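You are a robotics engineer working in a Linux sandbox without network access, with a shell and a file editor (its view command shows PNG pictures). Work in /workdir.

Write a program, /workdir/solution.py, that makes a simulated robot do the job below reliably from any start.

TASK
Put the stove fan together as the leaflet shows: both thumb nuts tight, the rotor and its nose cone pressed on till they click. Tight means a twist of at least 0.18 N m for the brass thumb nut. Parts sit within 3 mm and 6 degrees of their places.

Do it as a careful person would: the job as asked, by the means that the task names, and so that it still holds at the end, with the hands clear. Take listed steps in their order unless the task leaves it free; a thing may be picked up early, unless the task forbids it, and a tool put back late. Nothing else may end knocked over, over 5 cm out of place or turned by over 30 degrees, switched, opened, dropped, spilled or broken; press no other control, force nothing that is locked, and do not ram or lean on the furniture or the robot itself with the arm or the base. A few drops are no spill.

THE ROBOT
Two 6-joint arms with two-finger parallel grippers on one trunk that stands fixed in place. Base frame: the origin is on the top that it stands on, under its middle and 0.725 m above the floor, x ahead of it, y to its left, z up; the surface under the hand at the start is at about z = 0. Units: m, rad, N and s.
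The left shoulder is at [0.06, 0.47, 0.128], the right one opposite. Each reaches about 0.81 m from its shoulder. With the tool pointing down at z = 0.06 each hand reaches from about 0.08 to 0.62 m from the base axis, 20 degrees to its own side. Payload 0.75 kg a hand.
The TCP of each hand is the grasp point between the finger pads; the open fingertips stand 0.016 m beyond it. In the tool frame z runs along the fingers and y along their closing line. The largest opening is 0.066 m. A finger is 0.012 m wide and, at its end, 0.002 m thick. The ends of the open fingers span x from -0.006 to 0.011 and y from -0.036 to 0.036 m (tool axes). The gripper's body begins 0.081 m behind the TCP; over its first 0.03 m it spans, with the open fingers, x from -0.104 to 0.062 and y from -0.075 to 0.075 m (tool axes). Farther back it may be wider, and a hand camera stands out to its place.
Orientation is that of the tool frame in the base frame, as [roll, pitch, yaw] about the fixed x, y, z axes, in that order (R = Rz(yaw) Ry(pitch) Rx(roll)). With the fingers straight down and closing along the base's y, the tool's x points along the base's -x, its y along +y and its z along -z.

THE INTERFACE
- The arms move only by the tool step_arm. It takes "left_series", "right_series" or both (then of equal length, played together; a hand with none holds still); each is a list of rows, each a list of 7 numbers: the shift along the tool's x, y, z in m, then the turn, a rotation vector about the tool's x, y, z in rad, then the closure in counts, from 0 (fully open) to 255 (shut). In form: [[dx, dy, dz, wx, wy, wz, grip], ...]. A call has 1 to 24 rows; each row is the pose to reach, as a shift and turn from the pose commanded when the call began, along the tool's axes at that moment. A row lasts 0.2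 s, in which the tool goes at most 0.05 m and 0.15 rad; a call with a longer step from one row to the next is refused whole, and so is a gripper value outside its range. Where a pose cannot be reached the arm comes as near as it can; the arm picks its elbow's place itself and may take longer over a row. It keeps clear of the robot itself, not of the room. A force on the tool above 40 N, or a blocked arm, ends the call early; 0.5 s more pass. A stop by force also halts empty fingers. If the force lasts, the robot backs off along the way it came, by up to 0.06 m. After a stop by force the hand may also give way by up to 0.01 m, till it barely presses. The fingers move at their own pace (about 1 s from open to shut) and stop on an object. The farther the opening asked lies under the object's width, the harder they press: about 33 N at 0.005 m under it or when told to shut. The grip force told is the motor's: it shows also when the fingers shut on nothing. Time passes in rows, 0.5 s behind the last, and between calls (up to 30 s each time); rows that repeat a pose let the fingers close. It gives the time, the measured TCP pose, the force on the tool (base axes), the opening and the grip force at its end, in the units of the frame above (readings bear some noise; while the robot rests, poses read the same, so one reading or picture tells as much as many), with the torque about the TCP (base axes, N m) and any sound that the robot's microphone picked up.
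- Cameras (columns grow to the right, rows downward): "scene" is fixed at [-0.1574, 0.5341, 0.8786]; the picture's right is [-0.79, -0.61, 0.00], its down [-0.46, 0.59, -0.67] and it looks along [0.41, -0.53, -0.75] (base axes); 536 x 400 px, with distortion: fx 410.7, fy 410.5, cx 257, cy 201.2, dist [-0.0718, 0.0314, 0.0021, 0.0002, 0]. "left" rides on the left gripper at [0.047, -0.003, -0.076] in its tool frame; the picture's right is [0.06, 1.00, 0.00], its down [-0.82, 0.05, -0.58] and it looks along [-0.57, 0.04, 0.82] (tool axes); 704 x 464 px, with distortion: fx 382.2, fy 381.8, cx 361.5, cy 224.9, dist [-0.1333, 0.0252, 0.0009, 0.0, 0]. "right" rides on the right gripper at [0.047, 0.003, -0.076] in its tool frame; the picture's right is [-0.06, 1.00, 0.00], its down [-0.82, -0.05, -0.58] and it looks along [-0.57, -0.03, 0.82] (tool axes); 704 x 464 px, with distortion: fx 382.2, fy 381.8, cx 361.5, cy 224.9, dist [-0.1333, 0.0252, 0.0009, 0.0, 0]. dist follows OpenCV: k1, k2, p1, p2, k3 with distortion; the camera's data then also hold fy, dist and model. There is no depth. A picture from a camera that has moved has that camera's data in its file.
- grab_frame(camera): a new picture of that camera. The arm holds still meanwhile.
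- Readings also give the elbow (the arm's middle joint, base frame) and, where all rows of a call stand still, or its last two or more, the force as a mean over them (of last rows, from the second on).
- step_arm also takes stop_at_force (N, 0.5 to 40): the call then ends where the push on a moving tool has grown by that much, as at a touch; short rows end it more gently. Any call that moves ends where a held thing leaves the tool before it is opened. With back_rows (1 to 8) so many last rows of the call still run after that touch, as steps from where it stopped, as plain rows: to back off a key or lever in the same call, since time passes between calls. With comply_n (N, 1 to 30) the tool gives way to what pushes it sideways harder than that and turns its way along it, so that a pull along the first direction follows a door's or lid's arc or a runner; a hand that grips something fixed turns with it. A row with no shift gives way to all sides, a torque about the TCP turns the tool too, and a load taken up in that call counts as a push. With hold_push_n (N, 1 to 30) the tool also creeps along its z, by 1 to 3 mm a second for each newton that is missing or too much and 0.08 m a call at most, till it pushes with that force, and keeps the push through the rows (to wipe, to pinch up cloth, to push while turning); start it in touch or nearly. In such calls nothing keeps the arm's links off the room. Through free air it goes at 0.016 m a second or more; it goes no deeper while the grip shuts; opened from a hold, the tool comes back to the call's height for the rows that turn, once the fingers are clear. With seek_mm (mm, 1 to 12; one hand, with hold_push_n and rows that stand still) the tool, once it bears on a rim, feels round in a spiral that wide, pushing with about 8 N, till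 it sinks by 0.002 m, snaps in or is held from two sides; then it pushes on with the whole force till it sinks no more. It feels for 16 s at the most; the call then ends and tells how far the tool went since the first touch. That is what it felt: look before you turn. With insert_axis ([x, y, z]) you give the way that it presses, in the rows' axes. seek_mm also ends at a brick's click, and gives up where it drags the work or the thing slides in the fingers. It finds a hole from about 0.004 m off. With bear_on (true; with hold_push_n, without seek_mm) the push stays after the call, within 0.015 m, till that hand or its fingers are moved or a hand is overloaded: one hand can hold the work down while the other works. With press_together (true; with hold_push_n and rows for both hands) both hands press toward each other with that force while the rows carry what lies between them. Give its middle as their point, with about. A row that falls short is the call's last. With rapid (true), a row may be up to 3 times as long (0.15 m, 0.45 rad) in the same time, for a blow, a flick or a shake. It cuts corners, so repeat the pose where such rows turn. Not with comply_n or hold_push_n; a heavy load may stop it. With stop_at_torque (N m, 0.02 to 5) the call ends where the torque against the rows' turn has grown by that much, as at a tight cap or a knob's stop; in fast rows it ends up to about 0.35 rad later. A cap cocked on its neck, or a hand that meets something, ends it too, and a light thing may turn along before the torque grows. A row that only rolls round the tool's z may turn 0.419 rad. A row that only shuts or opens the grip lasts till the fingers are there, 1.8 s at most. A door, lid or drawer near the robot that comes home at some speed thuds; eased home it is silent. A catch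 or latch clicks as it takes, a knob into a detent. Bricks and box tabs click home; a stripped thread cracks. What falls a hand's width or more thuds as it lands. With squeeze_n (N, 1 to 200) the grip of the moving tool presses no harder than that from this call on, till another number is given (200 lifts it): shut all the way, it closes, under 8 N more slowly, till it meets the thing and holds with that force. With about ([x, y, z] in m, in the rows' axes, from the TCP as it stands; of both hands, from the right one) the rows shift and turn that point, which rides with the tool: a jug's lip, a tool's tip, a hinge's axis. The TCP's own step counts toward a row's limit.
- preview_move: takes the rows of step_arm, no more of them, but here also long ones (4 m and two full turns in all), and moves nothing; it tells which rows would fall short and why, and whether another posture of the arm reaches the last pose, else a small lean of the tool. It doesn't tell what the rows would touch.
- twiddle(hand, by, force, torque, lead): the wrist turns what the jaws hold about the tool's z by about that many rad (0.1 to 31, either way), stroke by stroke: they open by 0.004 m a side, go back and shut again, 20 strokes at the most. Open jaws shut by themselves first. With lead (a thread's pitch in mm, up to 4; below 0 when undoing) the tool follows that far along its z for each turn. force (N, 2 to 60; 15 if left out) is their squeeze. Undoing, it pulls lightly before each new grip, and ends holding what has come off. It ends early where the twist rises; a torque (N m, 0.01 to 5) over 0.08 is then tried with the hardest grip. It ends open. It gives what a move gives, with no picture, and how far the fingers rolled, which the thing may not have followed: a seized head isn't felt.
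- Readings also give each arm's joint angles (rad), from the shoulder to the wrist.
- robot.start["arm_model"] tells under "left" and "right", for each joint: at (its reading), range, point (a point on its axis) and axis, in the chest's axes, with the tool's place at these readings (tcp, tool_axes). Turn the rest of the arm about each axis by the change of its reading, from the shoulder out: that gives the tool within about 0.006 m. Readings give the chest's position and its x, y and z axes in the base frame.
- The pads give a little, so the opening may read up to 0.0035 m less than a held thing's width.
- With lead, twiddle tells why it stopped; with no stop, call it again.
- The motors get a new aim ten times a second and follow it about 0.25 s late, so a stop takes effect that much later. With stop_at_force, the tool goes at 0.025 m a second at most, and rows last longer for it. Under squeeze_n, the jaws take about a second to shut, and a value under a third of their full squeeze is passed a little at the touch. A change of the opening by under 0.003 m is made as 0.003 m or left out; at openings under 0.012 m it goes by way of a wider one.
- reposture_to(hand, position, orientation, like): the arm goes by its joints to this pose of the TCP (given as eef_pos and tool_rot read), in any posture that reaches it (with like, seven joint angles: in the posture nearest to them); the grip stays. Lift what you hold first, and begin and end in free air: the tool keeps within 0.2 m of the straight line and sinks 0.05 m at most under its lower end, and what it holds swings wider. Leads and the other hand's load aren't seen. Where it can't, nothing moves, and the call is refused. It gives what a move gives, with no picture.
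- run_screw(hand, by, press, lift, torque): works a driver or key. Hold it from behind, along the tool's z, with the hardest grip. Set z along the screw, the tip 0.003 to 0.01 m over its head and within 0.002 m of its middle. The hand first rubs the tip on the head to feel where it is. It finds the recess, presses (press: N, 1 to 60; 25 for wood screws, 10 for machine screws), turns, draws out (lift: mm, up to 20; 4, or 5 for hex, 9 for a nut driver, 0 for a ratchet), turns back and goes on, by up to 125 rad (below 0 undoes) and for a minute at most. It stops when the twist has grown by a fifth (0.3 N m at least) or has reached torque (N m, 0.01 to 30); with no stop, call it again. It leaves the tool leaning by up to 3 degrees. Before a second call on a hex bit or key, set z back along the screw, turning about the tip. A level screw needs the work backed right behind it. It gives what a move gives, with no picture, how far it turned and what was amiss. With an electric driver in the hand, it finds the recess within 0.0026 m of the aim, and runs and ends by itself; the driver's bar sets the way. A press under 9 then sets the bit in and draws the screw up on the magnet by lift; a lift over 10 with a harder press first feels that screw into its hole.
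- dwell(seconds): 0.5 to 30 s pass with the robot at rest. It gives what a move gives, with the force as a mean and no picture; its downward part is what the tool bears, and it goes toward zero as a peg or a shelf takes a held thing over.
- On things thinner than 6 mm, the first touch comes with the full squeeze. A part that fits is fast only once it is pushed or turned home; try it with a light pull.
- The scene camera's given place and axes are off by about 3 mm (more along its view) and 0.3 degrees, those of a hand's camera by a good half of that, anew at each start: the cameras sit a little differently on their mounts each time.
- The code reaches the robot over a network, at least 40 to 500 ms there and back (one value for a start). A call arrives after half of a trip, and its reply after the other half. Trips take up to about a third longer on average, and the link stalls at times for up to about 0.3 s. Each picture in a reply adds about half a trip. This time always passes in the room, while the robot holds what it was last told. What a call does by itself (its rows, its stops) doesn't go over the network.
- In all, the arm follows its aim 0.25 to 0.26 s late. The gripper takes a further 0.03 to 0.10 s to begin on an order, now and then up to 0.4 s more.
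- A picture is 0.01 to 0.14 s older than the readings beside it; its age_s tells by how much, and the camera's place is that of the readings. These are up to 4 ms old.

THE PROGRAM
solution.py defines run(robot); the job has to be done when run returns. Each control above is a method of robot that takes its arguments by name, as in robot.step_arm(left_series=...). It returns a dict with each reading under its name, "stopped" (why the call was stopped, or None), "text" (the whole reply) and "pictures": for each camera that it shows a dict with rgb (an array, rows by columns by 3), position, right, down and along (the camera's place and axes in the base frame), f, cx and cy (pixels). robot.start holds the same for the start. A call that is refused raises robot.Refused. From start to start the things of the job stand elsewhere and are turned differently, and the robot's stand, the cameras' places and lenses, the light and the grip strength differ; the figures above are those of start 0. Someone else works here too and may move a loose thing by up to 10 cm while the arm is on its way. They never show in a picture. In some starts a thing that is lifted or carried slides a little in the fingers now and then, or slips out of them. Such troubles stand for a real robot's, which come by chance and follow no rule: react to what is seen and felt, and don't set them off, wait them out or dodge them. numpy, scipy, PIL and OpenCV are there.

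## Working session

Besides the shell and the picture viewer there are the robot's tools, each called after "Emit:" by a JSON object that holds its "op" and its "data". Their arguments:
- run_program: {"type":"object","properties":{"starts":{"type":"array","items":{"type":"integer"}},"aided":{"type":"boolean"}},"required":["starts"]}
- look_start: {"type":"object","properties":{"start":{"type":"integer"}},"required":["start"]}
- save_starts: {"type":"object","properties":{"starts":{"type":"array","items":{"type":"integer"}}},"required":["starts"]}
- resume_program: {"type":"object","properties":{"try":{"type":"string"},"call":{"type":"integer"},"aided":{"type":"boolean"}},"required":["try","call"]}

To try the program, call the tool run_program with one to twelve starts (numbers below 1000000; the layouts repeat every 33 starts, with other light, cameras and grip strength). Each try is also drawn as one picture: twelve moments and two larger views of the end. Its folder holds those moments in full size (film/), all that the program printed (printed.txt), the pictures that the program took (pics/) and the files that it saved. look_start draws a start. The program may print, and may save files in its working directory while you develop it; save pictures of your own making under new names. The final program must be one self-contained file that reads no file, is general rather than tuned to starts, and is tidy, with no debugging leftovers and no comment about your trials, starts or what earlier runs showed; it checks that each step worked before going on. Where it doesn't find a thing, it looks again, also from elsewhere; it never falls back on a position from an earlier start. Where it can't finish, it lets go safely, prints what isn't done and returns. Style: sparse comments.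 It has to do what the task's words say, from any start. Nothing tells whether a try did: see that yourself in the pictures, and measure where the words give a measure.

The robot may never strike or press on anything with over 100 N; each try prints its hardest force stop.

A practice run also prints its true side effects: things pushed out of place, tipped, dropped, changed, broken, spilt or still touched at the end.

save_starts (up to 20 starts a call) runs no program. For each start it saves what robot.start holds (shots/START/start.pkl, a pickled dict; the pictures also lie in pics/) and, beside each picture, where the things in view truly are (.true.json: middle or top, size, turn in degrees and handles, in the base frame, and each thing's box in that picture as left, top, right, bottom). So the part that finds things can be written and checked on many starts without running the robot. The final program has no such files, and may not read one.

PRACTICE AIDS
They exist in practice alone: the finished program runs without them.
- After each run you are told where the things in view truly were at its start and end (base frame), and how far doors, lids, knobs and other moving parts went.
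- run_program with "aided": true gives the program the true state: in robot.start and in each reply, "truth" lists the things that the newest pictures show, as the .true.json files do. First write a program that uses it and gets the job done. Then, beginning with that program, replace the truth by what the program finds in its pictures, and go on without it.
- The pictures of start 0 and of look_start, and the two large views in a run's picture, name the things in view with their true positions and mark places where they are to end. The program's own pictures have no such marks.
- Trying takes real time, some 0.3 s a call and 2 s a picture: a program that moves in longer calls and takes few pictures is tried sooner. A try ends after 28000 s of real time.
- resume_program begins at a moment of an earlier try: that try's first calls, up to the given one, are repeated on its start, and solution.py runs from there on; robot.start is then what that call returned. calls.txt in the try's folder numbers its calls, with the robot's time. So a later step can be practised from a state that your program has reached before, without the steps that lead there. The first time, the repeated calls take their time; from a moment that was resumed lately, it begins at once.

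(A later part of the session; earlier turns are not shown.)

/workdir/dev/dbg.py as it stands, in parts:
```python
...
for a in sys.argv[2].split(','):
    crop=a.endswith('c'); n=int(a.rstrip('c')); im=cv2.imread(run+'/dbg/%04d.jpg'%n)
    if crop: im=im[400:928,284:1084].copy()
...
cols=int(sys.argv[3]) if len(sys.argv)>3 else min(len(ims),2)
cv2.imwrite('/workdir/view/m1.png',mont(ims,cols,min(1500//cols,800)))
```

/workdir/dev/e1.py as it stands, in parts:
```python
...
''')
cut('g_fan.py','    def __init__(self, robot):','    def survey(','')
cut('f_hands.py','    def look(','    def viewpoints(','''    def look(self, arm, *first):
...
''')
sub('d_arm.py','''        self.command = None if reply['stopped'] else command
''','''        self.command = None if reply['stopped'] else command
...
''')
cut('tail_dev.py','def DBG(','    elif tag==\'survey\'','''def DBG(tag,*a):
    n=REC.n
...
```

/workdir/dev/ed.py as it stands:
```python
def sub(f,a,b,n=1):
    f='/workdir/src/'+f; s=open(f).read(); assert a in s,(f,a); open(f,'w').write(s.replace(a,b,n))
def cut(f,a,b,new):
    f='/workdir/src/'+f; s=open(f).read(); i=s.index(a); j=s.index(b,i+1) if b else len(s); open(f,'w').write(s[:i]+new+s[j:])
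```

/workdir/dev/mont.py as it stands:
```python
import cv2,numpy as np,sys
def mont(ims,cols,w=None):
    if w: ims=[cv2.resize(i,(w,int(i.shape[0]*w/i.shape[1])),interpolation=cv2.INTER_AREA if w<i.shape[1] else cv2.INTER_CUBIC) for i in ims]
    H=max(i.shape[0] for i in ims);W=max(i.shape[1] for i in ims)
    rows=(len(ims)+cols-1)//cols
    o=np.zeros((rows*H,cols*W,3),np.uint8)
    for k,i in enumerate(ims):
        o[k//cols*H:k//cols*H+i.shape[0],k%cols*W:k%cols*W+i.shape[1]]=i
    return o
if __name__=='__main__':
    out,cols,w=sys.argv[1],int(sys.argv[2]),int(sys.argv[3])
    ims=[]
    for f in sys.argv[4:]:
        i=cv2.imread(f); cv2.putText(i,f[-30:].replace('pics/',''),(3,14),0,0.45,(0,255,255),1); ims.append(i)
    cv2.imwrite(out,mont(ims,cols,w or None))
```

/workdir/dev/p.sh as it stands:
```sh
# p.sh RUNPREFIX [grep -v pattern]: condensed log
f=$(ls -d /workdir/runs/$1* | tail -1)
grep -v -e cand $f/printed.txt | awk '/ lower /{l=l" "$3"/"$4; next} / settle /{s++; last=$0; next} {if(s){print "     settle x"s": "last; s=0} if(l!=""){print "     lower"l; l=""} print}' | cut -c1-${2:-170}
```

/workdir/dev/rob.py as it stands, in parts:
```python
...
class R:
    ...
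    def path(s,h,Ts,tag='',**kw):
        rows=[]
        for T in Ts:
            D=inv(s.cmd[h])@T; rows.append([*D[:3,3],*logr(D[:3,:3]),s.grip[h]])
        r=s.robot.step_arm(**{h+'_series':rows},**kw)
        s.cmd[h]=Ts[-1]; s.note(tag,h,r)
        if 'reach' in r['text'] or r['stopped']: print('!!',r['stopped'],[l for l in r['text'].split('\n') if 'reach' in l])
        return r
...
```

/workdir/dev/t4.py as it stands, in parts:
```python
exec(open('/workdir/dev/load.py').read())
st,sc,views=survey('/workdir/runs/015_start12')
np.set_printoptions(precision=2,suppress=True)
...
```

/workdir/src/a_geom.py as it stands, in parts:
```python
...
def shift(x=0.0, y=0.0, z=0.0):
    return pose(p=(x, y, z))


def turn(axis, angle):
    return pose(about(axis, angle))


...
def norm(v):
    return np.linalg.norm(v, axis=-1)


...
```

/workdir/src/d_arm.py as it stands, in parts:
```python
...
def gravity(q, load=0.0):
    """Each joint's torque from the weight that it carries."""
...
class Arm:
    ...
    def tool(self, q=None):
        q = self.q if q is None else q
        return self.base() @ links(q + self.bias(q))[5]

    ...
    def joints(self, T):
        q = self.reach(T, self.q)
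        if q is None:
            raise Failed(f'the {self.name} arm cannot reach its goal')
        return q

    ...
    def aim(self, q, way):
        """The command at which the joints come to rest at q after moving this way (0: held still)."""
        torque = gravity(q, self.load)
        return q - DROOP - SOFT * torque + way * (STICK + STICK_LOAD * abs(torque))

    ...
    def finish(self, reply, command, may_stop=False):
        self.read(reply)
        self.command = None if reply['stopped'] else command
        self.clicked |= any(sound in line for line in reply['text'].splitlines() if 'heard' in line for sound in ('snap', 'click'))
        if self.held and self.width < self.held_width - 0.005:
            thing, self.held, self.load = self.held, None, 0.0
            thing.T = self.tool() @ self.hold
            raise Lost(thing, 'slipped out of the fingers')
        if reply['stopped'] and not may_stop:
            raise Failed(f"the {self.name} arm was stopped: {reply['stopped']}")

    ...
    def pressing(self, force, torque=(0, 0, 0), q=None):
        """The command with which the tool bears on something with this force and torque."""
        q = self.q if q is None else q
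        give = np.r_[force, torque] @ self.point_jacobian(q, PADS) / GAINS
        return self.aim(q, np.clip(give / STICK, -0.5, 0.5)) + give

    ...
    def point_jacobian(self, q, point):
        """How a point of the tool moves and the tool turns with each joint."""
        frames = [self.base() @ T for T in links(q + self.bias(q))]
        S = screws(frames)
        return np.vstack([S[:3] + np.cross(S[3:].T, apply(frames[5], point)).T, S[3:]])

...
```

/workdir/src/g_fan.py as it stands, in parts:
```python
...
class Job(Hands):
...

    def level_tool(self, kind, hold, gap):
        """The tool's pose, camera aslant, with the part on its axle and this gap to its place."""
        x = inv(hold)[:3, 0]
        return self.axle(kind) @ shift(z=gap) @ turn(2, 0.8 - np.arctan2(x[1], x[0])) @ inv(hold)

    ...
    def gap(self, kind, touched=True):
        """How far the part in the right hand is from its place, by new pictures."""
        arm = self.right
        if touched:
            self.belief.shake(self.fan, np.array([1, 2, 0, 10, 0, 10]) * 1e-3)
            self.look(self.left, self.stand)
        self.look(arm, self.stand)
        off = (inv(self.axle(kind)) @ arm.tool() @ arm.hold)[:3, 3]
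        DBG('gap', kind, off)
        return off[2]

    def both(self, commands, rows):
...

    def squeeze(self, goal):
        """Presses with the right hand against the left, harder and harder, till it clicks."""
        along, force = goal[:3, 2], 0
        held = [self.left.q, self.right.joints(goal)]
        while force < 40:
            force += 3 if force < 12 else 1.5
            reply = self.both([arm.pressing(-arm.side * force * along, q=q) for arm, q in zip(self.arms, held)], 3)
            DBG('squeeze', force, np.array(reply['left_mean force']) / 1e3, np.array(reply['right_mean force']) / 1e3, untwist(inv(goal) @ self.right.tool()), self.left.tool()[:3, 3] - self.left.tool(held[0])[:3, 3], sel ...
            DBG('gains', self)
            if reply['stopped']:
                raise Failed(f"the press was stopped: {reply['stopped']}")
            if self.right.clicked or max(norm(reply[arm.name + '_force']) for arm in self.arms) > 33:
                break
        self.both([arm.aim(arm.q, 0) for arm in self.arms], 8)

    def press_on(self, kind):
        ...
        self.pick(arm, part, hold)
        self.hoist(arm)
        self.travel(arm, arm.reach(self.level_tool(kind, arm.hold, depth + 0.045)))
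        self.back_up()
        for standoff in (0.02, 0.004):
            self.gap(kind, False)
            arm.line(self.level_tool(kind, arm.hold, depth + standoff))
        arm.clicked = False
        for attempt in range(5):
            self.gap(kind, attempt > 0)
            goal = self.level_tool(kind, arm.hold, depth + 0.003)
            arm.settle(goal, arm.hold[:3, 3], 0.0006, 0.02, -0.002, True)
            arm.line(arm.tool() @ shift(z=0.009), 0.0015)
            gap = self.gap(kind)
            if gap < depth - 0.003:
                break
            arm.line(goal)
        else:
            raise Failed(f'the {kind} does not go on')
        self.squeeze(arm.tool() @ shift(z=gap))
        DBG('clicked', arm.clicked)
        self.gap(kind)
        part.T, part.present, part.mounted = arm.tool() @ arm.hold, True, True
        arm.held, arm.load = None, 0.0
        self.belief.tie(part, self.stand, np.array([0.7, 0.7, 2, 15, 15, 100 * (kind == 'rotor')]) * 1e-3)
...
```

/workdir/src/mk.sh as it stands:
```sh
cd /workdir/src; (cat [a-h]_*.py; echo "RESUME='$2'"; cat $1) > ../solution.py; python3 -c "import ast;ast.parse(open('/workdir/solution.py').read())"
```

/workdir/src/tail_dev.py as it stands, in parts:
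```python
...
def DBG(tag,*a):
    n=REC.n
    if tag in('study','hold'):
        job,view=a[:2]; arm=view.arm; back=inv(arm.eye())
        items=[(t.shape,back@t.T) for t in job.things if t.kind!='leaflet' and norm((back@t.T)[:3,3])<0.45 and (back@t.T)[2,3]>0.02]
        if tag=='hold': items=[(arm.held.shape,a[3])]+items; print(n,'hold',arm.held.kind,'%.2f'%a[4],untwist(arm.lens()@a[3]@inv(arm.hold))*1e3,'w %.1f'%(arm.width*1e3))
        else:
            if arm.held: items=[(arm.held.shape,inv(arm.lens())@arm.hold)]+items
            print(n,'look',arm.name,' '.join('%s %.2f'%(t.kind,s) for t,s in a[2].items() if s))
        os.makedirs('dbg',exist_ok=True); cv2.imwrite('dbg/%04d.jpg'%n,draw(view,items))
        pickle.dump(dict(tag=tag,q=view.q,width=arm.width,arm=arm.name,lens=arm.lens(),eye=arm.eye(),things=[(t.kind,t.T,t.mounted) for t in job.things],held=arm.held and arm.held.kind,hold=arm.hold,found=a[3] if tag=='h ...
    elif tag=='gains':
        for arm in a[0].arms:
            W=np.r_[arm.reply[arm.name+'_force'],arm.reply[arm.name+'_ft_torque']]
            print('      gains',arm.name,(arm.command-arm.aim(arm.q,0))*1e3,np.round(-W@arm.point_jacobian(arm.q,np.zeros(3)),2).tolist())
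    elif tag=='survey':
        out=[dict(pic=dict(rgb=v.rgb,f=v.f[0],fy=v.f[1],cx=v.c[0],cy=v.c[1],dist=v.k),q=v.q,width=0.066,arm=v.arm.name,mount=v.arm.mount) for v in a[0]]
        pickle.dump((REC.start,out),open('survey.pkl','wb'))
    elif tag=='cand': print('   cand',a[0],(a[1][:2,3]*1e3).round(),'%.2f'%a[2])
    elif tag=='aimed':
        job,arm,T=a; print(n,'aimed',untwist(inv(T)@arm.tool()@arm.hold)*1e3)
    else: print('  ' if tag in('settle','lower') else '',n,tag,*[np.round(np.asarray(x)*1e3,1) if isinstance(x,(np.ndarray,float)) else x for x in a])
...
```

```bash
cd /workdir; sh dev/p.sh 022 170 | sed -n '1,75p'
```

```text
===== 13 rotor call 662
667 look right stand 0.70 sink 0.73 motor 0.66 strap 0.69 nut 0.87 spacer 0.75 spacer 0.81 tile 0.77
669 look right stand 0.67 sink 0.69 motor 0.57 strap 0.58 nut 0.78 spacer 0.59 spacer 0.84 tile 0.81
674 look right rotor 0.82
676 look right rotor 0.79
     settle x1:    678 settle [-0.2 -0.9  0.  -2.6 -1.4  0.7] [  0.4 -28.4   2.2  -3.9   0.6   2.4] 6.5
     lower 6.4/0.0 2.9/0.7 1.4/3.3 0.5/4.1
 682 grip rotor 22.7 [ 0.1  0.9 -0.5  5.8  2.9  0.4]
683 hold rotor 0.75 [-1.4 -0.6 -0.7 -6.1 -0.8  0.1] w 22.7
686 REFUSED reposture_to it found no way there; nothing moved
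688 REFUSED reposture_to it found no way there; nothing moved
692 look left stand 0.69 sink 0.74 motor 0.80 nut 0.82 nut 0.82 spacer 0.51 spacer 0.87
694 look left stand 0.66 sink 0.68 motor 0.81 nut 0.82 nut 0.81 spacer 0.43 spacer 0.89
696 look left stand 0.64 sink 0.65 motor 0.73 nut 0.77 nut 0.79 spacer 0.59 spacer 0.94
698 hold rotor 0.75 [-0.1 -0.1 -0.2 -1.2 -0.4 -3.8] w 22.7
698 look right stand 0.64 sink 0.83 motor 0.71 strap 0.49 spacer 0.78
 698 gap rotor [-1.1 -1.6 59.5]
700 hold rotor 0.75 [ 0.  -0.   0.  -0.2 -0.3 -0.1] w 22.7
700 look right stand 0.69 motor 0.56 strap 0.53 spacer 0.73
 700 gap rotor [-0.2  0.9 35.3]
702 hold rotor 0.75 [-0.1 -0.   0.  -0.3  0.1  0.4] w 22.7
702 look right stand 0.69 motor 0.71 strap 0.43 spacer 0.70
 702 gap rotor [ 1.4 -3.6 18.5]
     settle x5:    706 settle [ 0.5  0.2 -1.1  7.5 -0.5 -8.1] [ -9.5   3.2   1.9 -14.5 -11.9  -4.3] 1.1
708 look left stand 0.61 sink 0.58 motor 0.79 nut 0.78 nut 0.75 spacer 0.60 spacer 0.89
709 hold rotor 0.75 [-0.   0.  -0.   0.5 -0.6 -1.2] w 22.7
709 look right stand 0.58 strap 0.41 spacer 0.57
 709 gap rotor [ 0.6  0.4 12.3]
711 look left stand 0.65 sink 0.60 motor 0.80 nut 0.80 nut 0.77 spacer 0.60 spacer 0.93
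712 hold rotor 0.75 [0.  0.  0.  0.4 0.  0.1] w 22.7
712 look right stand 0.63 motor 0.78 strap 0.49 spacer 0.68
 712 gap rotor [-0.1  1.6 18.8]
     settle x9:    720 settle [-0.1 -0.2 -1.3 -4.4 -0.9 -0.4] [ 1.4 -7.3  4.8  3.2  6.6 -0.8] 1.3
722 look left stand 0.63 sink 0.58 motor 0.78 nut 0.78 nut 0.76 spacer 0.53 spacer 0.94
723 hold rotor 0.75 [-0.   0.  -0.   5.7 -1.  -1.4] w 22.7
723 look right stand 0.65 strap 0.45 spacer 0.68
 723 gap rotor [ 1.   0.4 12.5]
725 look left stand 0.64 sink 0.61 motor 0.79 nut 0.81 nut 0.77 spacer 0.55 spacer 0.93
726 hold rotor 0.75 [-0.   0.   0.   0.3 -0.4  0.2] w 22.7
726 look right stand 0.72 motor 0.73 strap 0.49 spacer 0.76
 726 gap rotor [-1.2 -2.7 17.7]
     settle x3:    728 settle [-0.4  0.1  0.   3.4  2.  -2.4] [ 0.   5.5  0.3  0.4 -9.3 -4.4] -0.0
730 look left stand 0.63 sink 0.57 motor 0.79 nut 0.80 nut 0.76 spacer 0.56 spacer 0.90
731 hold rotor 0.66 [ -0.1   0.1  -0.1   7.8 -52.1 -14.8] w 22.7
731 look right stand 0.65 strap 0.63 nut 0.54 spacer 0.63
 731 gap rotor [ 1.1 -0.6 10.8]
   [732] stops so far: 1, the hardest at 43 N
   [732] stopped in row 5 (right hand): the force on the tool passed its limit at 43 N (the readings are from after the stop); the commanded pose is now the measured one
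 732 squeeze 3 [ 1.8 27.4  2.5] [ -7.4 -38.6   4.7] [ 3.3 -1.9 -6.8  3.   8.7 -3.3] [1.8 1.9 0.5] 22.8
Traceback (most recent call last):
  File "solution.py", line 1626, in run
    try: step()
         ~~~~^^
  File "solution.py", line 1561, in <lambda>
    ('tight', lambda k=k, t=t: self.tighten(k, t)) for k, t in ((1, 0.2), (0, 0.31), (1, 0.31))] + [(kind, lambda kind=kind: self.press_on(kind)) for kind in ('rotor', 'c
                                                                                                                             ~~~~~~~~~~~~~^^^^^^
  File "solution.py", line 1542, in press_on
    self.squeeze(arm.tool() @ shift(z=gap))
    ~~~~~~~~~~~~^^^^^^^^^^^^^^^^^^^^^^^^^^^
  File "solution.py", line 1503, in squeeze
    DBG('gains', self)
    ~~~^^^^^^^^^^^^^^^
  File "solution.py", line 1600, in DBG
    print('      gains',arm.name,(arm.command-arm.aim(arm.q,0))*1e3,np.round(-W@arm.point_jacobian(arm.q,np.zeros(3)),2).tolist())
                                  ~~~~~~~~~~~^~~~~~~~~~~~~~~~~
TypeError: unsupported operand type(s) for -: 'NoneType' and 'float'
```

```bash
cd /workdir/dev; cat > zoom.py <<'EOF'
import sys,cv2,glob
sys.path.insert(0,'/workdir/dev')
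from mont import mont
run=sorted(glob.glob('/workdir/runs/'+sys.argv[1]+'*'))[-1]; ims=[]
x0,y0,x1,y1=map(int,sys.argv[3].split(','))
for a in sys.argv[2].split(','):
    im=cv2.imread(run+'/dbg/%04d.jpg'%int(a))[y0:y1,x0:x1]
    im=cv2.resize(im,None,fx=500/im.shape[1],fy=500/im.shape[1],interpolation=cv2.INTER_CUBIC)
    cv2.putText(im,a,(5,30),0,1,(0,255,255),2); ims.append(im)
cv2.imwrite('/workdir/view/m1.png',mont(ims,3,500))
EOF
python3 zoom.py 022 698,700,702,709,723,731 520,500,880,928
```

```text
(no output)
```

View /workdir/view/m1.png

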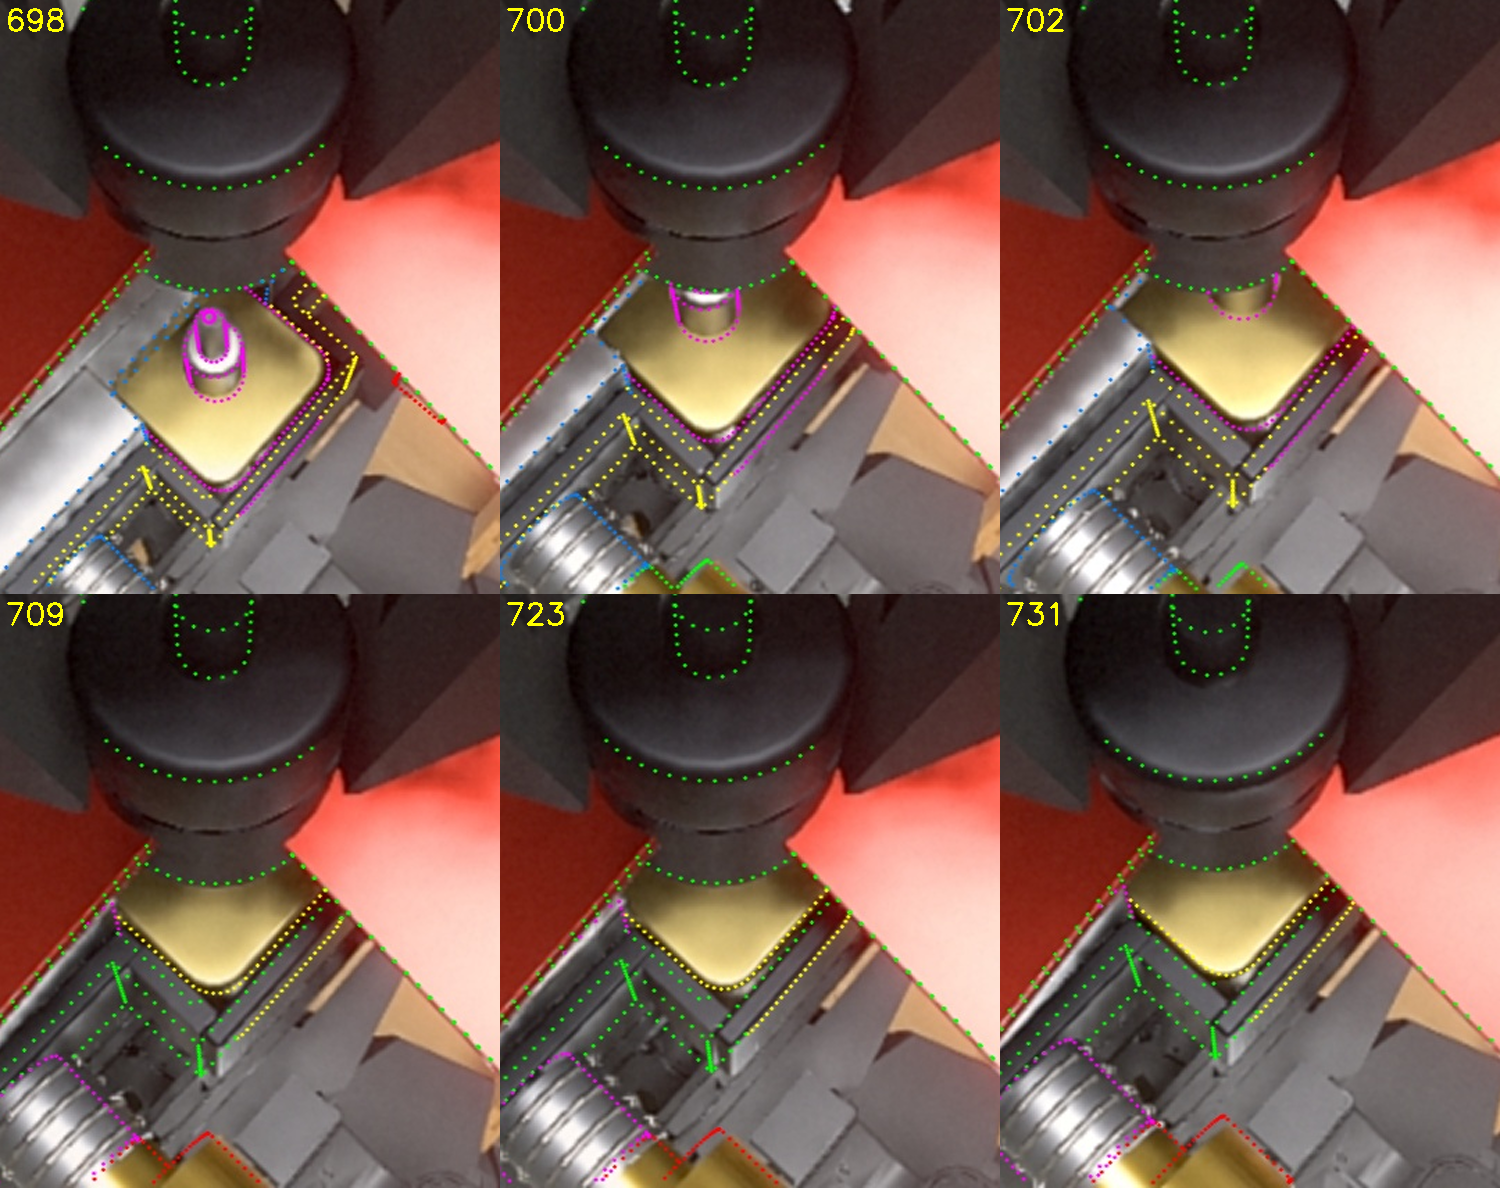

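```bash
cd /workdir/dev; cat > e2.py <<'EOF'
from ed import sub,cut
sub('d_arm.py','''        self.command = None if reply['stopped'] else command
''','''        self.command = None if reply['stopped'] else command
        DBG('lag', self)
''')
sub('tail_dev.py','''    elif tag=='gains':
        for arm in a[0].arms:
            W=np.r_[arm.reply[arm.name+'_force'],arm.reply[arm.name+'_ft_torque']]
            print('      gains',arm.name,(arm.command-arm.aim(arm.q,0))*1e3,np.round(-W@arm.point_jacobian(arm.q,np.zeros(3)),2).tolist())
''','''    elif tag=='lag':
        arm=a[0]
        if arm.command is not None:
            W=np.r_[arm.reply[arm.name+'_force'],arm.reply[arm.name+'_ft_torque']]
            open('lag.txt','a').write(' '.join(map(str,[n,arm.side,*arm.q,*arm.command,*(arm.command-arm.aim(arm.q,0)),*(-W@arm.point_jacobian(arm.q,np.zeros(3))),*W,*gravity(arm.q,arm.load)]))+'\\n')
''')
sub('g_fan.py',"            DBG('gains', self)\n","")
sub('g_fan.py','''    def squeeze(self, goal):''','''    def squeeze(self):''')
sub('g_fan.py','''        along, force = goal[:3, 2], 0
        held = [self.left.q, self.right.joints(goal)]
        while force < 40:
            force += 3 if force < 12 else 1.5
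            reply = self.both([arm.pressing(-arm.side * force * along, q=q) for arm, q in zip(self.arms, held)], 3)
''','''        goal = self.right.tool()
        along, force = goal[:3, 2], 0
        held = [self.left.q, self.right.q]
        while force < 40:
            force += 1.5
            reply = self.both([arm.pressing(-arm.side * force * along, q=q) for arm, q in zip(self.arms, held)], 2)
''')
sub('g_fan.py','''        for attempt in range(5):
            self.gap(kind, attempt > 0)
            goal = self.level_tool(kind, arm.hold, depth + 0.003)
''','''        drift = np.zeros(2)
        for attempt in range(8):
            self.gap(kind, attempt > 0)
            goal = self.level_tool(kind, arm.hold, depth + 0.002, -drift)
''')
sub('g_fan.py','''            gap = self.gap(kind)
            if gap < depth - 0.003:
                break
''','''            off = self.gap(kind)
            if off[2] < depth - 0.0045:
                break
            drift += 0.8 * off[:2]
''')
sub('g_fan.py','self.squeeze(arm.tool() @ shift(z=gap))','self.squeeze()')
sub('g_fan.py','        return off[2]\n','        return off\n')
sub('g_fan.py','''hold, gap):''','''hold, gap, aside=(0, 0)):''')
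sub('g_fan.py','''shift(z=gap) @ turn(2, 0.8''','''shift(*aside, gap) @ turn(2, 0.8''')
EOF
python3 e2.py; cd ../src; sh mk.sh tail_dev.py /workdir/runs/021_start12/ck13.pkl
```

```text
(no output)
```

Emit:
{"op": "resume_program", "data": {"try": "021_start12", "call": 662, "aided": true}}

```text
start 12: the program ran to its end; ended at 1326 s after 166 calls; force stops 1, the hardest at 40 N; side effects: sf sink is still touched; sf rotor is still touched; sf nose is still touched; picture: runs/023_start12/film.png
truly, at the start (base frame, m): stove fan stand middle [0.192, -0.126, 0.087], turned -87.0 degrees; thermoelectric tile middle [0.321, 0.231, 0.016], turned -61.0 degrees; finned heat sink middle [0.184, 0.074, 0.028], turned -142.0 degrees; fan motor middle [0.375, 0.021, 0.014], turned -122.0 degrees; motor strap middle [0.03, 0.155, 0.009], turned 104.0 degrees; steel spacer middle [0.226, 0.35, 0.007], turned -153.0 degrees; steel spacer middle [0.307, -0.435, 0.007], turned -101.0 degrees; brass thumb nut middle [0.32, -0.106, 0.008], turned -92.0 degrees; brass thumb nut middle [0.375, -0.085, 0.008], turned -28.0 degrees; three-vaned rotor middle [0.227, -0.315, 0.016], turned -164.0 degrees; nose cone middle [0.434, -0.308, 0.01], turned -63.0 degrees; tile rest middle [0.321, 0.231, 0.007], turned -61.0 degrees
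truly, at the end (base frame, m): stove fan stand middle [0.196, -0.02, 0.087], turned -11.0 degrees; thermoelectric tile middle [0.195, -0.02, 0.11], turned -101.0 degrees; finned heat sink middle [0.195, -0.02, 0.14], turned -10.0 degrees; fan motor middle [0.192, -0.032, 0.147], turned -10.0 degrees; motor strap middle [0.195, -0.02, 0.155], turned 170.0 degrees; steel spacer middle [0.23, -0.027, 0.157], turned -124.0 degrees; steel spacer middle [0.16, -0.014, 0.157], turned -109.0 degrees; brass thumb nut middle [0.16, -0.013, 0.172], turned -58.0 degrees; brass thumb nut middle [0.231, -0.027, 0.172], turned -93.0 degrees; three-vaned rotor middle [0.183, -0.061, 0.16], turned -10.0 degrees; nose cone middle [0.18, -0.086, 0.145], turned 169.0 degrees; tile rest middle [0.32, 0.232, 0.007], turned -61.0 degrees; leaflet middle [0.548, 0.157, 0.118], turned -92.0 degrees
otor 0.83 nut 0.78 nut 0.73 spacer 0.46 spacer 0.80
822 hold cone 0.91 [-0.  -0.1 -1.7  0.  22.1  0. ] w 19.4
822 look right stand 0.59 rotor 0.58 strap 0.60 spacer 0.76
 822 gap cone [-2.2 -0.3  9.7]
824 look left stand 0.63 sink 0.61 motor 0.83 nut 0.80 nut 0.71 spacer 0.47 spacer 0.84
825 hold cone 0.93 [ 0.2 -0.  -0.5 -0.3 -6.2  0.1] w 19.4
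825 look right stand 0.63 rotor 0.63 strap 0.55 nut 0.86 spacer 0.79
 825 gap cone [-4.5 -0.3 12.1]
   825 settle [-2.8 -2.7 -2.2 -5.3 22.2 -0.7] [ 30.2  -0.5  19.1  62.1 -19.2 -35.2] 2.2
   826 settle [ 1.3  1.3 -0.9 -3.5  4.7 -3.3] [-4.4 -0.9  2.   2.  -1.6 -5. ] 0.9
   827 settle [-0.2  0.4 -0.9  0.5 -1.9 -9. ] [-4.  -0.7  2.3 -6.2 -1.6 -7. ] 0.9
   [828] stops so far: 1, the hardest at 40 N
   [828] stopped in row 10 (right hand): the force on the tool passed its limit at 40 N (the readings are from after the stop); the commanded pose is now the measured one
Traceback (most recent call last):
  File "solution.py", line 1630, in run
    try: step()
         ~~~~^^
  File "solution.py", line 1564, in <lambda>
    ('tight', lambda k=k, t=t: self.tighten(k, t)) for k, t in ((1, 0.2), (0, 0.31), (1, 0.31))] + [(kind, lambda kind=kind: self.press_on(kind)) for kind in ('rotor', 'cone')]
                                                                                                                             ~~~~~~~~~~~~~^^^^^^
  File "solution.py", line 1537, in press_on
    arm.line(arm.tool() @ shift(z=0.009), 0.0015)
    ~~~~~~~~^^^^^^^^^^^^^^^^^^^^^^^^^^^^^^^^^^^^^
  File "solution.py", line 633, in line
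    self.follow([self.joints(between(start, goal, (k + 1) / n)) for k in range(n)])
    ~~~~~~~~~~~^^^^^^^^^^^^^^^^^^^^^^^^^^^^^^^^^^^^^^^^^^^^^^^^^^^^^^^^^^^^^^^^^^^^
  File "solution.py", line 622, in follow
    self.send(commands + [commands[-1]] + [self.aim(path[-1], 0.5 * ways[-1])] * relax)
    ~~~~~~~~~^^^^^^^^^^^^^^^^^^^^^^^^^^^^^^^^^^^^^^^^^^^^^^^^^^^^^^^^^^^^^^^^^^^^^^^^^^
  File "solution.py", line 614, in send
    self.finish(self.robot.step_arm(**self.series(path[k:k + 24])), path[k:k + 24][-1])
    ~~~~~~~~~~~^^^^^^^^^^^^^^^^^^^^^^^^^^^^^^^^^^^^^^^^^^^^^^^^^^^^^^^^^^^^^^^^^^^^^^^^
  File "solution.py", line 598, in finish
    raise Failed(f"the {self.name} arm was stopped: {reply['stopped']}")
<run_path>.Failed: the right arm was stopped: stopped in row 10 (right hand): the force on the tool passed its limit at 40 N (the readings are from after the stop); the commanded pose is now the measured one
```

```bash
cd /workdir; sh dev/p.sh 023 150 | grep -v -e ' look ' -e 'hold rotor' -e '^  ' | sed -n '3,60p'; cat > dev/lag.py <<'EOF'
import sys,glob,numpy as np
np.set_printoptions(precision=1,suppress=True,linewidth=200)
run=sorted(glob.glob('/workdir/runs/'+sys.argv[1]+'*'))[-1]
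D=np.loadtxt(run+'/lag.txt'); n=D[:,0]; side=D[:,1]; q=D[:,2:8]; lag=D[:,14:20]; tau=D[:,20:26]; W=D[:,26:32]
for s in (1,-1):
    k=(side==s)&(abs(q[:,3])<3)
    print(s,[np.polyfit(lag[k,j],tau[k,j],1).round(2).tolist()+[round(np.corrcoef(lag[k,j],tau[k,j])[0,1],2)] for j in range(6)])
a,b=map(int,sys.argv[2:4])
for i in np.flatnonzero((n>=a)&(n<=b)&(side==-1)): print(int(n[i]),'dq',(q[i]-q[np.flatnonzero((n>=a)&(side==-1))[0]])*1e3,'lag',lag[i]*1e3,'F',W[i,:3])
print(q[i])
EOF
python3 dev/lag.py 023 699 735
```

```text
686 REFUSED reposture_to it found no way there; nothing moved
688 REFUSED reposture_to it found no way there; nothing moved
 698 gap rotor [-0.5 -1.8 59.8]
 700 gap rotor [ 0.5 -0.2 35.4]
 702 gap rotor [ 1.  -0.7 18.7]
 709 gap rotor [ 0.1  0.7 12.3]
 712 gap rotor [-1.3 -1.4 17.7]
 724 gap rotor [ 0.9 -0.6  8.2]
 725 squeeze 1500.0 [ 1.7  1.2 -1. ] [-0.  -1.1 -2.4] [-0.8 -0.9  0.4  0.1 -0.4  1.6] [-0.4 -0.4  0.6] 22.7
 726 squeeze 3000.0 [ 1.9  3.2 -1.9] [-1.1 -2.1 -3. ] [-2.5 -2.5  1.   6.2 -8.6 -2.7] [-2.5 -1.2  0.3] 22.7
 727 squeeze 4500.0 [ 0.2  2.7 -1.1] [-0.8 -1.5 -3.4] [ -2.7  -2.    1.4   4.  -11.4  -4. ] [-9.4 -3.   0.2] 22.7
 728 squeeze 6000.0 [-0.1  4.9 -1.4] [-0.2 -3.4 -2. ] [-2.3 -2.1  1.5  3.  -7.4 -1.1] [-10.2  -3.4   0.3] 22.7
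 729 squeeze 7500.0 [ 0.4  9.7 -2.3] [-0.5 -6.8 -3.4] [-2.3 -2.1  1.6  2.  -5.7  0.5] [-10.5  -3.7   0.6] 22.7
 730 squeeze 9000.0 [ 3.4 11.4 -4.2] [ -2.6 -10.5  -1.8] [-2.2 -2.3  1.7  3.2 -6.2 -0.4] [-10.7  -4.    0.9] 22.7
 731 squeeze 10500.0 [ 3.2 15.  -2.5] [ -2.5 -11.3  -1.9] [-2.3 -2.4  1.7  3.3 -6.4 -0.4] [-10.9  -4.2   1. ] 22.7
 732 squeeze 12000.0 [ 4.  17.2 -2.6] [ -2.3 -14.7  -0.9] [-3.2 -3.9  1.7  6.6 -7.5 -3.5] [-11.4  -4.7   0.8] 22.8
 733 squeeze 13500.0 [ 4.8 19.6 -1.4] [ -2.8 -17.   -1.7] [ -3.9  -4.4   1.8  11.1 -11.9  -4.9] [-12.2  -4.8   0.9] 22.8
 734 squeeze 15000.0 [ 5.8 21.4 -1.3] [ -3.4 -19.9  -2.1] [ -4.8  -5.    1.8  12.9 -15.9  -4.4] [-13.7  -5.6   0.6] 22.8
 735 clicked True
 737 gap rotor [-0.6 -1.2  2. ]
 742 pressed [-1.2 -2.5  0.2]
===== 14 cone call 742
 761 grip cone 20.9 [-0.8  0.3  0.3  3.8 -2.6  2.1]
762 hold cone 0.88 [ 0.  -0.4 -0.3  0.4 -0.9 -0.1] w 20.9
765 REFUSED reposture_to it found no way there; nothing moved
776 hold cone 0.91 [ 0.2  0.  -1.4 -0.2 25.7  0. ] w 20.9
 776 gap cone [ 2.   1.2 54.1]
778 hold cone 0.95 [-0.1  0.  -0.  -0.2 13.6  0. ] w 20.9
 778 gap cone [ 1.   0.3 27.8]
780 hold cone 0.94 [-0.2  0.   0.2 -0.1 11.3 -0. ] w 20.9
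 780 gap cone [ 0.9 -1.7 12.3]
794 hold cone 0.94 [-0.2 -0.   0.2 -0.2  8.1  0.1] w 20.9
 794 gap cone [1.  0.9 4.8]
797 hold cone 0.95 [ 0.1 -0.  -0.1 -0.   3.9  0. ] w 20.9
 797 gap cone [ 0.5 -0.5  9.9]
801 hold cone 0.63 [-1.3 -0.5 -2.1  0.2  4.5 -0.2] w 20.8
 801 gap cone [-2.2 -2.4  6.8]
804 hold cone 0.65 [  0.3   0.1  -0.5   0.3 -11.5  -0. ] w 20.8
 804 gap cone [-3.  -1.2 12.3]
814 hold cone 0.82 [ 1.9  0.3 -2.9  0.3 34.3  0. ] w 19.4
 814 gap cone [4.6 2.  8.9]
817 hold cone 0.96 [  0.4   0.1  -0.7   0.3 -10.4   0.1] w 19.4
 817 gap cone [ 4.   2.  12.6]
822 hold cone 0.91 [-0.  -0.1 -1.7  0.  22.1  0. ] w 19.4
 822 gap cone [-2.2 -0.3  9.7]
825 hold cone 0.93 [ 0.2 -0.  -0.5 -0.3 -6.2  0.1] w 19.4
 825 gap cone [-4.5 -0.3 12.1]
Traceback (most recent call last):
<run_path>.Failed: the right arm was stopped: stopped in row 10 (right hand): the force on the tool passed its limit at 40 N (the readings are from af
1 [[140.95, 0.07, np.float64(0.97)], [48.75, -0.39, np.float64(0.55)], [195.66, -0.22, np.float64(0.78)], [40.11, 0.07, np.float64(0.55)], [13.92, -0.04, np.float64(0.12)], [2.59, -0.0, np.float64(0.35)]]
-1 [[60.52, 0.15, np.float64(0.58)], [66.01, -0.43, np.float64(0.71)], [189.53, -0.65, np.float64(0.81)], [1.54, 0.02, np.float64(0.08)], [15.34, -0.18, np.float64(0.22)], [-0.09, 0.0, np.float64(-0.02)]]
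699 dq [0. 0. 0. 0. 0. 0.] lag [-4.9 11.2 -7.4 -9.5 -3.4  5.9] F [-0.7 -1.9  1.8]
701 dq [ 25.6  35.9 -55.1  24.2  22.5  -2. ] lag [-3.   6.2 -4.8 -8.9 -1.5  8. ] F [ 0.6 -1.4 -1.7]
703 dq [ 27.4  35.9 -55.2  30.5  17.3  -4. ] lag [-3.1 -0.8  0.7 -7.5  1.5  3.2] F [-0.2  0.3 -1.3]
704 dq [ 24.6  36.  -55.3  23.9  24.4  -6. ] lag [ 2.8 -0.1  0.1  1.2 -4.6  2. ] F [ 1.1  0.  -1.8]
705 dq [ 23.5  36.4 -56.1  13.4  15.6   1. ] lag [ 1.2 -0.3  0.8  6.8  1.3  0.8] F [-0.2  0.  -1. ]
706 dq [ 26.1  36.4 -55.3  23.1  18.7  -4. ] lag [-2.7 -0.1 -0.8 -3.  -0.7  5. ] F [ 0.2 -0.9  1.4]
707 dq [ 37.1  48.6 -80.1  32.5  32.7  -4. ] lag [ 3.6 11.8 -8.7  4.7  2.3 -0.6] F [ -2.9 -13.7   2.4]
710 dq [ 25.8  43.3 -63.4  10.1  24.7   3. ] lag [-2.8 -9.4  3.8  3.4 -5.1  2.7] F [ 0.5  4.  -5.3]
713 dq [ 28.2  41.7 -62.5  23.8  27.8   0. ] lag [-4.5  1.7 -0.4 -7.5 -7.8  4.3] F [-1.2 -1.2 -1.7]
714 dq [ 29.7  41.8 -62.7  27.7  17.8  -4. ] lag [-1.5 -0.1  0.3 -3.8  3.2  4. ] F [-0.2 -0.9 -1.4]
715 dq [ 29.8  42.  -62.9  25.7  22.9  -4. ] lag [-0.1 -0.2  0.2  2.   1.4  0. ] F [-1.2 -2.  -1.1]
716 dq [ 29.6  41.9 -62.9  23.7  20.9  -4. ] lag [ 0.2  0.1 -0.   1.4  4.2  0. ] F [ 1.1 -0.5 -1.4]
717 dq [ 31.5  42.  -63.2  25.8  30.9  -4. ] lag [-1.9 -0.1  0.3  0.5 -4.1  0. ] F [ 0.9 -1.1 -2.4]
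718 dq [ 30.   41.7 -62.9  30.6  20.8  -6. ] lag [ 1.5  0.3 -0.3  0.1  4.5  2. ] F [ 2.2  0.4 -2. ]
719 dq [ 30.   42.3 -62.9  27.6  31.   -9. ] lag [ 0.  -0.6 -0.   0.4 -4.   3. ] F [-0.3  0.  -1.1]
720 dq [ 31.6  41.7 -62.7  25.7  29.8   0. ] lag [-1.6  0.5 -0.2  1.9 -6.1 -0.6] F [ 0.4  1.1 -0.4]
721 dq [ 34.   41.9 -62.5  35.5  24.9  -2. ] lag [-2.4 -0.2 -0.2 -3.9 -2.1  2. ] F [ 0.  -1.9 -1.5]
722 dq [ 45.   54.9 -94.7  43.1  48.5   0. ] lag [ 3.  11.2 -1.5  6.  -7.3 -2.6] F [-0.6 -1.2 -0.9]
725 dq [ 47.7  54.9 -94.7  46.8  48.4   0. ] lag [-1.8  0.6 -3.2 -5.2 -1.4  0.4] F [ 0.3 -0.7 -2.3]
726 dq [ 49.9  55.  -96.5  37.7  50.4   0. ] lag [-1.5  0.8 -4.8  3.9 -3.4  0.4] F [-0.7 -1.6 -2.6]
727 dq [ 49.4  55.  -98.3  35.9  55.5   0. ] lag [ 1.4  1.1 -4.8  5.7 -8.5  0.4] F [-0.7 -1.5 -3.5]
728 dq [ 51.4  55.3 -98.   42.4  53.5   0. ] lag [ 1.8  1.1 -6.8 -0.9 -6.5  0.4] F [-0.5 -3.8 -2.5]
729 dq [ 53.2  55.3 -97.9  46.5  53.6   0. ] lag [ 2.5  1.5 -8.6 -4.9 -6.5  0.4] F [-1.6 -7.3 -2.6]
730 dq [ 52.8  55.2 -98.5  44.7  53.5   0. ] lag [ 5.3  1.9 -9.7 -3.2 -6.5  0.4] F [ -3.1 -10.1  -2.9]
731 dq [ 53.   55.2 -98.4  44.6  53.5   0. ] lag [  7.7   2.2 -11.5  -3.1  -6.5   0.4] F [ -2.2 -11.6  -1.4]
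732 dq [ 57.7  54.3 -97.3  46.6  52.1  -4. ] lag [  5.4   3.4 -14.3  -5.1  -5.    4.4] F [ -2.2 -16.   -1.3]
733 dq [ 56.   55.2 -97.9  38.   50.6  -2. ] lag [  9.6   2.8 -15.4   3.6  -3.6   2.4] F [ -2.9 -17.4  -2.7]
734 dq [ 57.4  54.7 -97.8  34.8  52.2   0. ] lag [ 10.6   3.6 -17.2   6.7  -5.2   0.4] F [ -3.4 -19.9  -2.6]
735 dq [ 55.6  56.2 -98.   31.1  49.1   0. ] lag [ 1.8 -1.5  0.2  3.7  3.1  0. ] F [-0.8 -5.1  0.8]
[ 1.1  0.1  2.6 -0.4 -1.1 -2.3]
```

```bash
cd /workdir; python3 - <<'EOF'
import numpy as np
np.set_printoptions(precision=1,suppress=True,linewidth=200)
D=np.loadtxt('runs/023_start12/lag.txt'); n=D[:,0]; side=D[:,1]; q=D[:,2:8]; lag=D[:,14:20]; tau=D[:,20:26]; W=D[:,26:32]
for i in np.flatnonzero((n>700)&(np.linalg.norm(W[:,:3],axis=1)>8)): print(int(n[i]),int(side[i]),'lag',lag[i]*1e3,'tau',tau[i],'F',W[i,:3])
print(q[side==1][-1])
EOF
cd dev; python3 zoom.py 023 762,780,794,801,814,822 520,440,880,868
```

```text
707 -1 lag [ 3.6 11.8 -8.7  4.7  2.3 -0.6] tau [ 0.6  1.2 -2.9  0.1  0.5  0. ] F [ -2.9 -13.7   2.4]
729 1 lag [-14.6   1.6  -7.4  -3.7  -1.8   5. ] tau [-2.4 -0.9 -2.5  0.  -0.4  0. ] F [ 1.8 10.1 -2.2]
730 1 lag [-20.9   2.   -8.6  -1.9  -1.9   5. ] tau [-3.7 -1.8 -3.2  0.2 -1.   0.1] F [ 4.4 12.1 -4.2]
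730 -1 lag [ 5.3  1.9 -9.7 -3.2 -6.5  0.4] tau [ 0.2 -1.1 -3.8  0.3 -0.6 -0.1] F [ -3.1 -10.1  -2.9]
731 1 lag [-27.    2.   -9.8   0.1  -2.2   5. ] tau [-3.5 -1.3 -3.6 -0.  -0.7 -0. ] F [ 3.  14.3 -3.4]
731 -1 lag [  7.7   2.2 -11.5  -3.1  -6.5   0.4] tau [ 0.7 -0.4 -3.6  0.  -0.3 -0.1] F [ -2.2 -11.6  -1.4]
732 1 lag [-31.7   2.  -10.9   2.8  -4.4   5. ] tau [-4.5 -1.1 -3.7  0.3 -0.7  0. ] F [ 4.5 16.4 -2.9]
732 -1 lag [  5.4   3.4 -14.3  -5.1  -5.    4.4] tau [ 1.3 -0.6 -4.9 -0.1 -0.6 -0. ] F [ -2.2 -16.   -1.3]
733 1 lag [-37.5   2.5 -12.5   2.7  -4.4   5. ] tau [-4.9 -0.5 -3.7  0.4 -0.5  0.1] F [ 4.7 18.5 -1.3]
733 -1 lag [  9.6   2.8 -15.4   3.6  -3.6   2.4] tau [ 1.2 -0.7 -5.3 -0.  -0.4 -0. ] F [ -2.9 -17.4  -2.7]
734 1 lag [-39.9   2.2 -13.9   6.5  -5.7   3. ] tau [-5.6 -0.1 -4.   0.5 -0.4  0. ] F [ 5.2 21.5 -0.6]
734 -1 lag [ 10.6   3.6 -17.2   6.7  -5.2   0.4] tau [ 1.1 -0.6 -6.   0.2 -0.4 -0. ] F [ -3.4 -19.9  -2.6]
799 -1 lag [  3.4  10.7 -13.    1.6   3.2   2.9] tau [ 0.6  1.2 -4.5  0.2  0.5  0. ] F [ -4.1 -18.8   1.8]
806 -1 lag [ 4.9 -0.9 -4.6  8.3 -0.4 -0.3] tau [ 0.8  0.2 -2.7  0.  -0.1  0.1] F [ -1.1 -10.3   0.3]
812 -1 lag [  8.4  12.8 -13.2   4.4   4.6  -2.3] tau [ 0.7  1.8 -3.3  0.1  0.7  0. ] F [ -3.1 -16.5   3.5]
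818 -1 lag [ 0.2  0.6 -3.3 -6.1  0.7  8.4] tau [ 0.7  0.9 -2.2 -0.   0.2  0. ] F [ -1.6 -10.4   2.2]
820 -1 lag [  8.   20.2 -21.1  -4.5   3.4   5.3] tau [ 1.4  2.5 -6.   0.   0.8  0. ] F [ -5.2 -27.9   4.8]
826 -1 lag [ 6.4  0.4 -4.4  2.4  5.3  5.1] tau [ 1.2  0.1 -2.8 -0.1 -0.   0.1] F [ -0.3 -11.3  -1. ]
[-1.   0.3  2.2  0.8 -1.2 -0.4]
```

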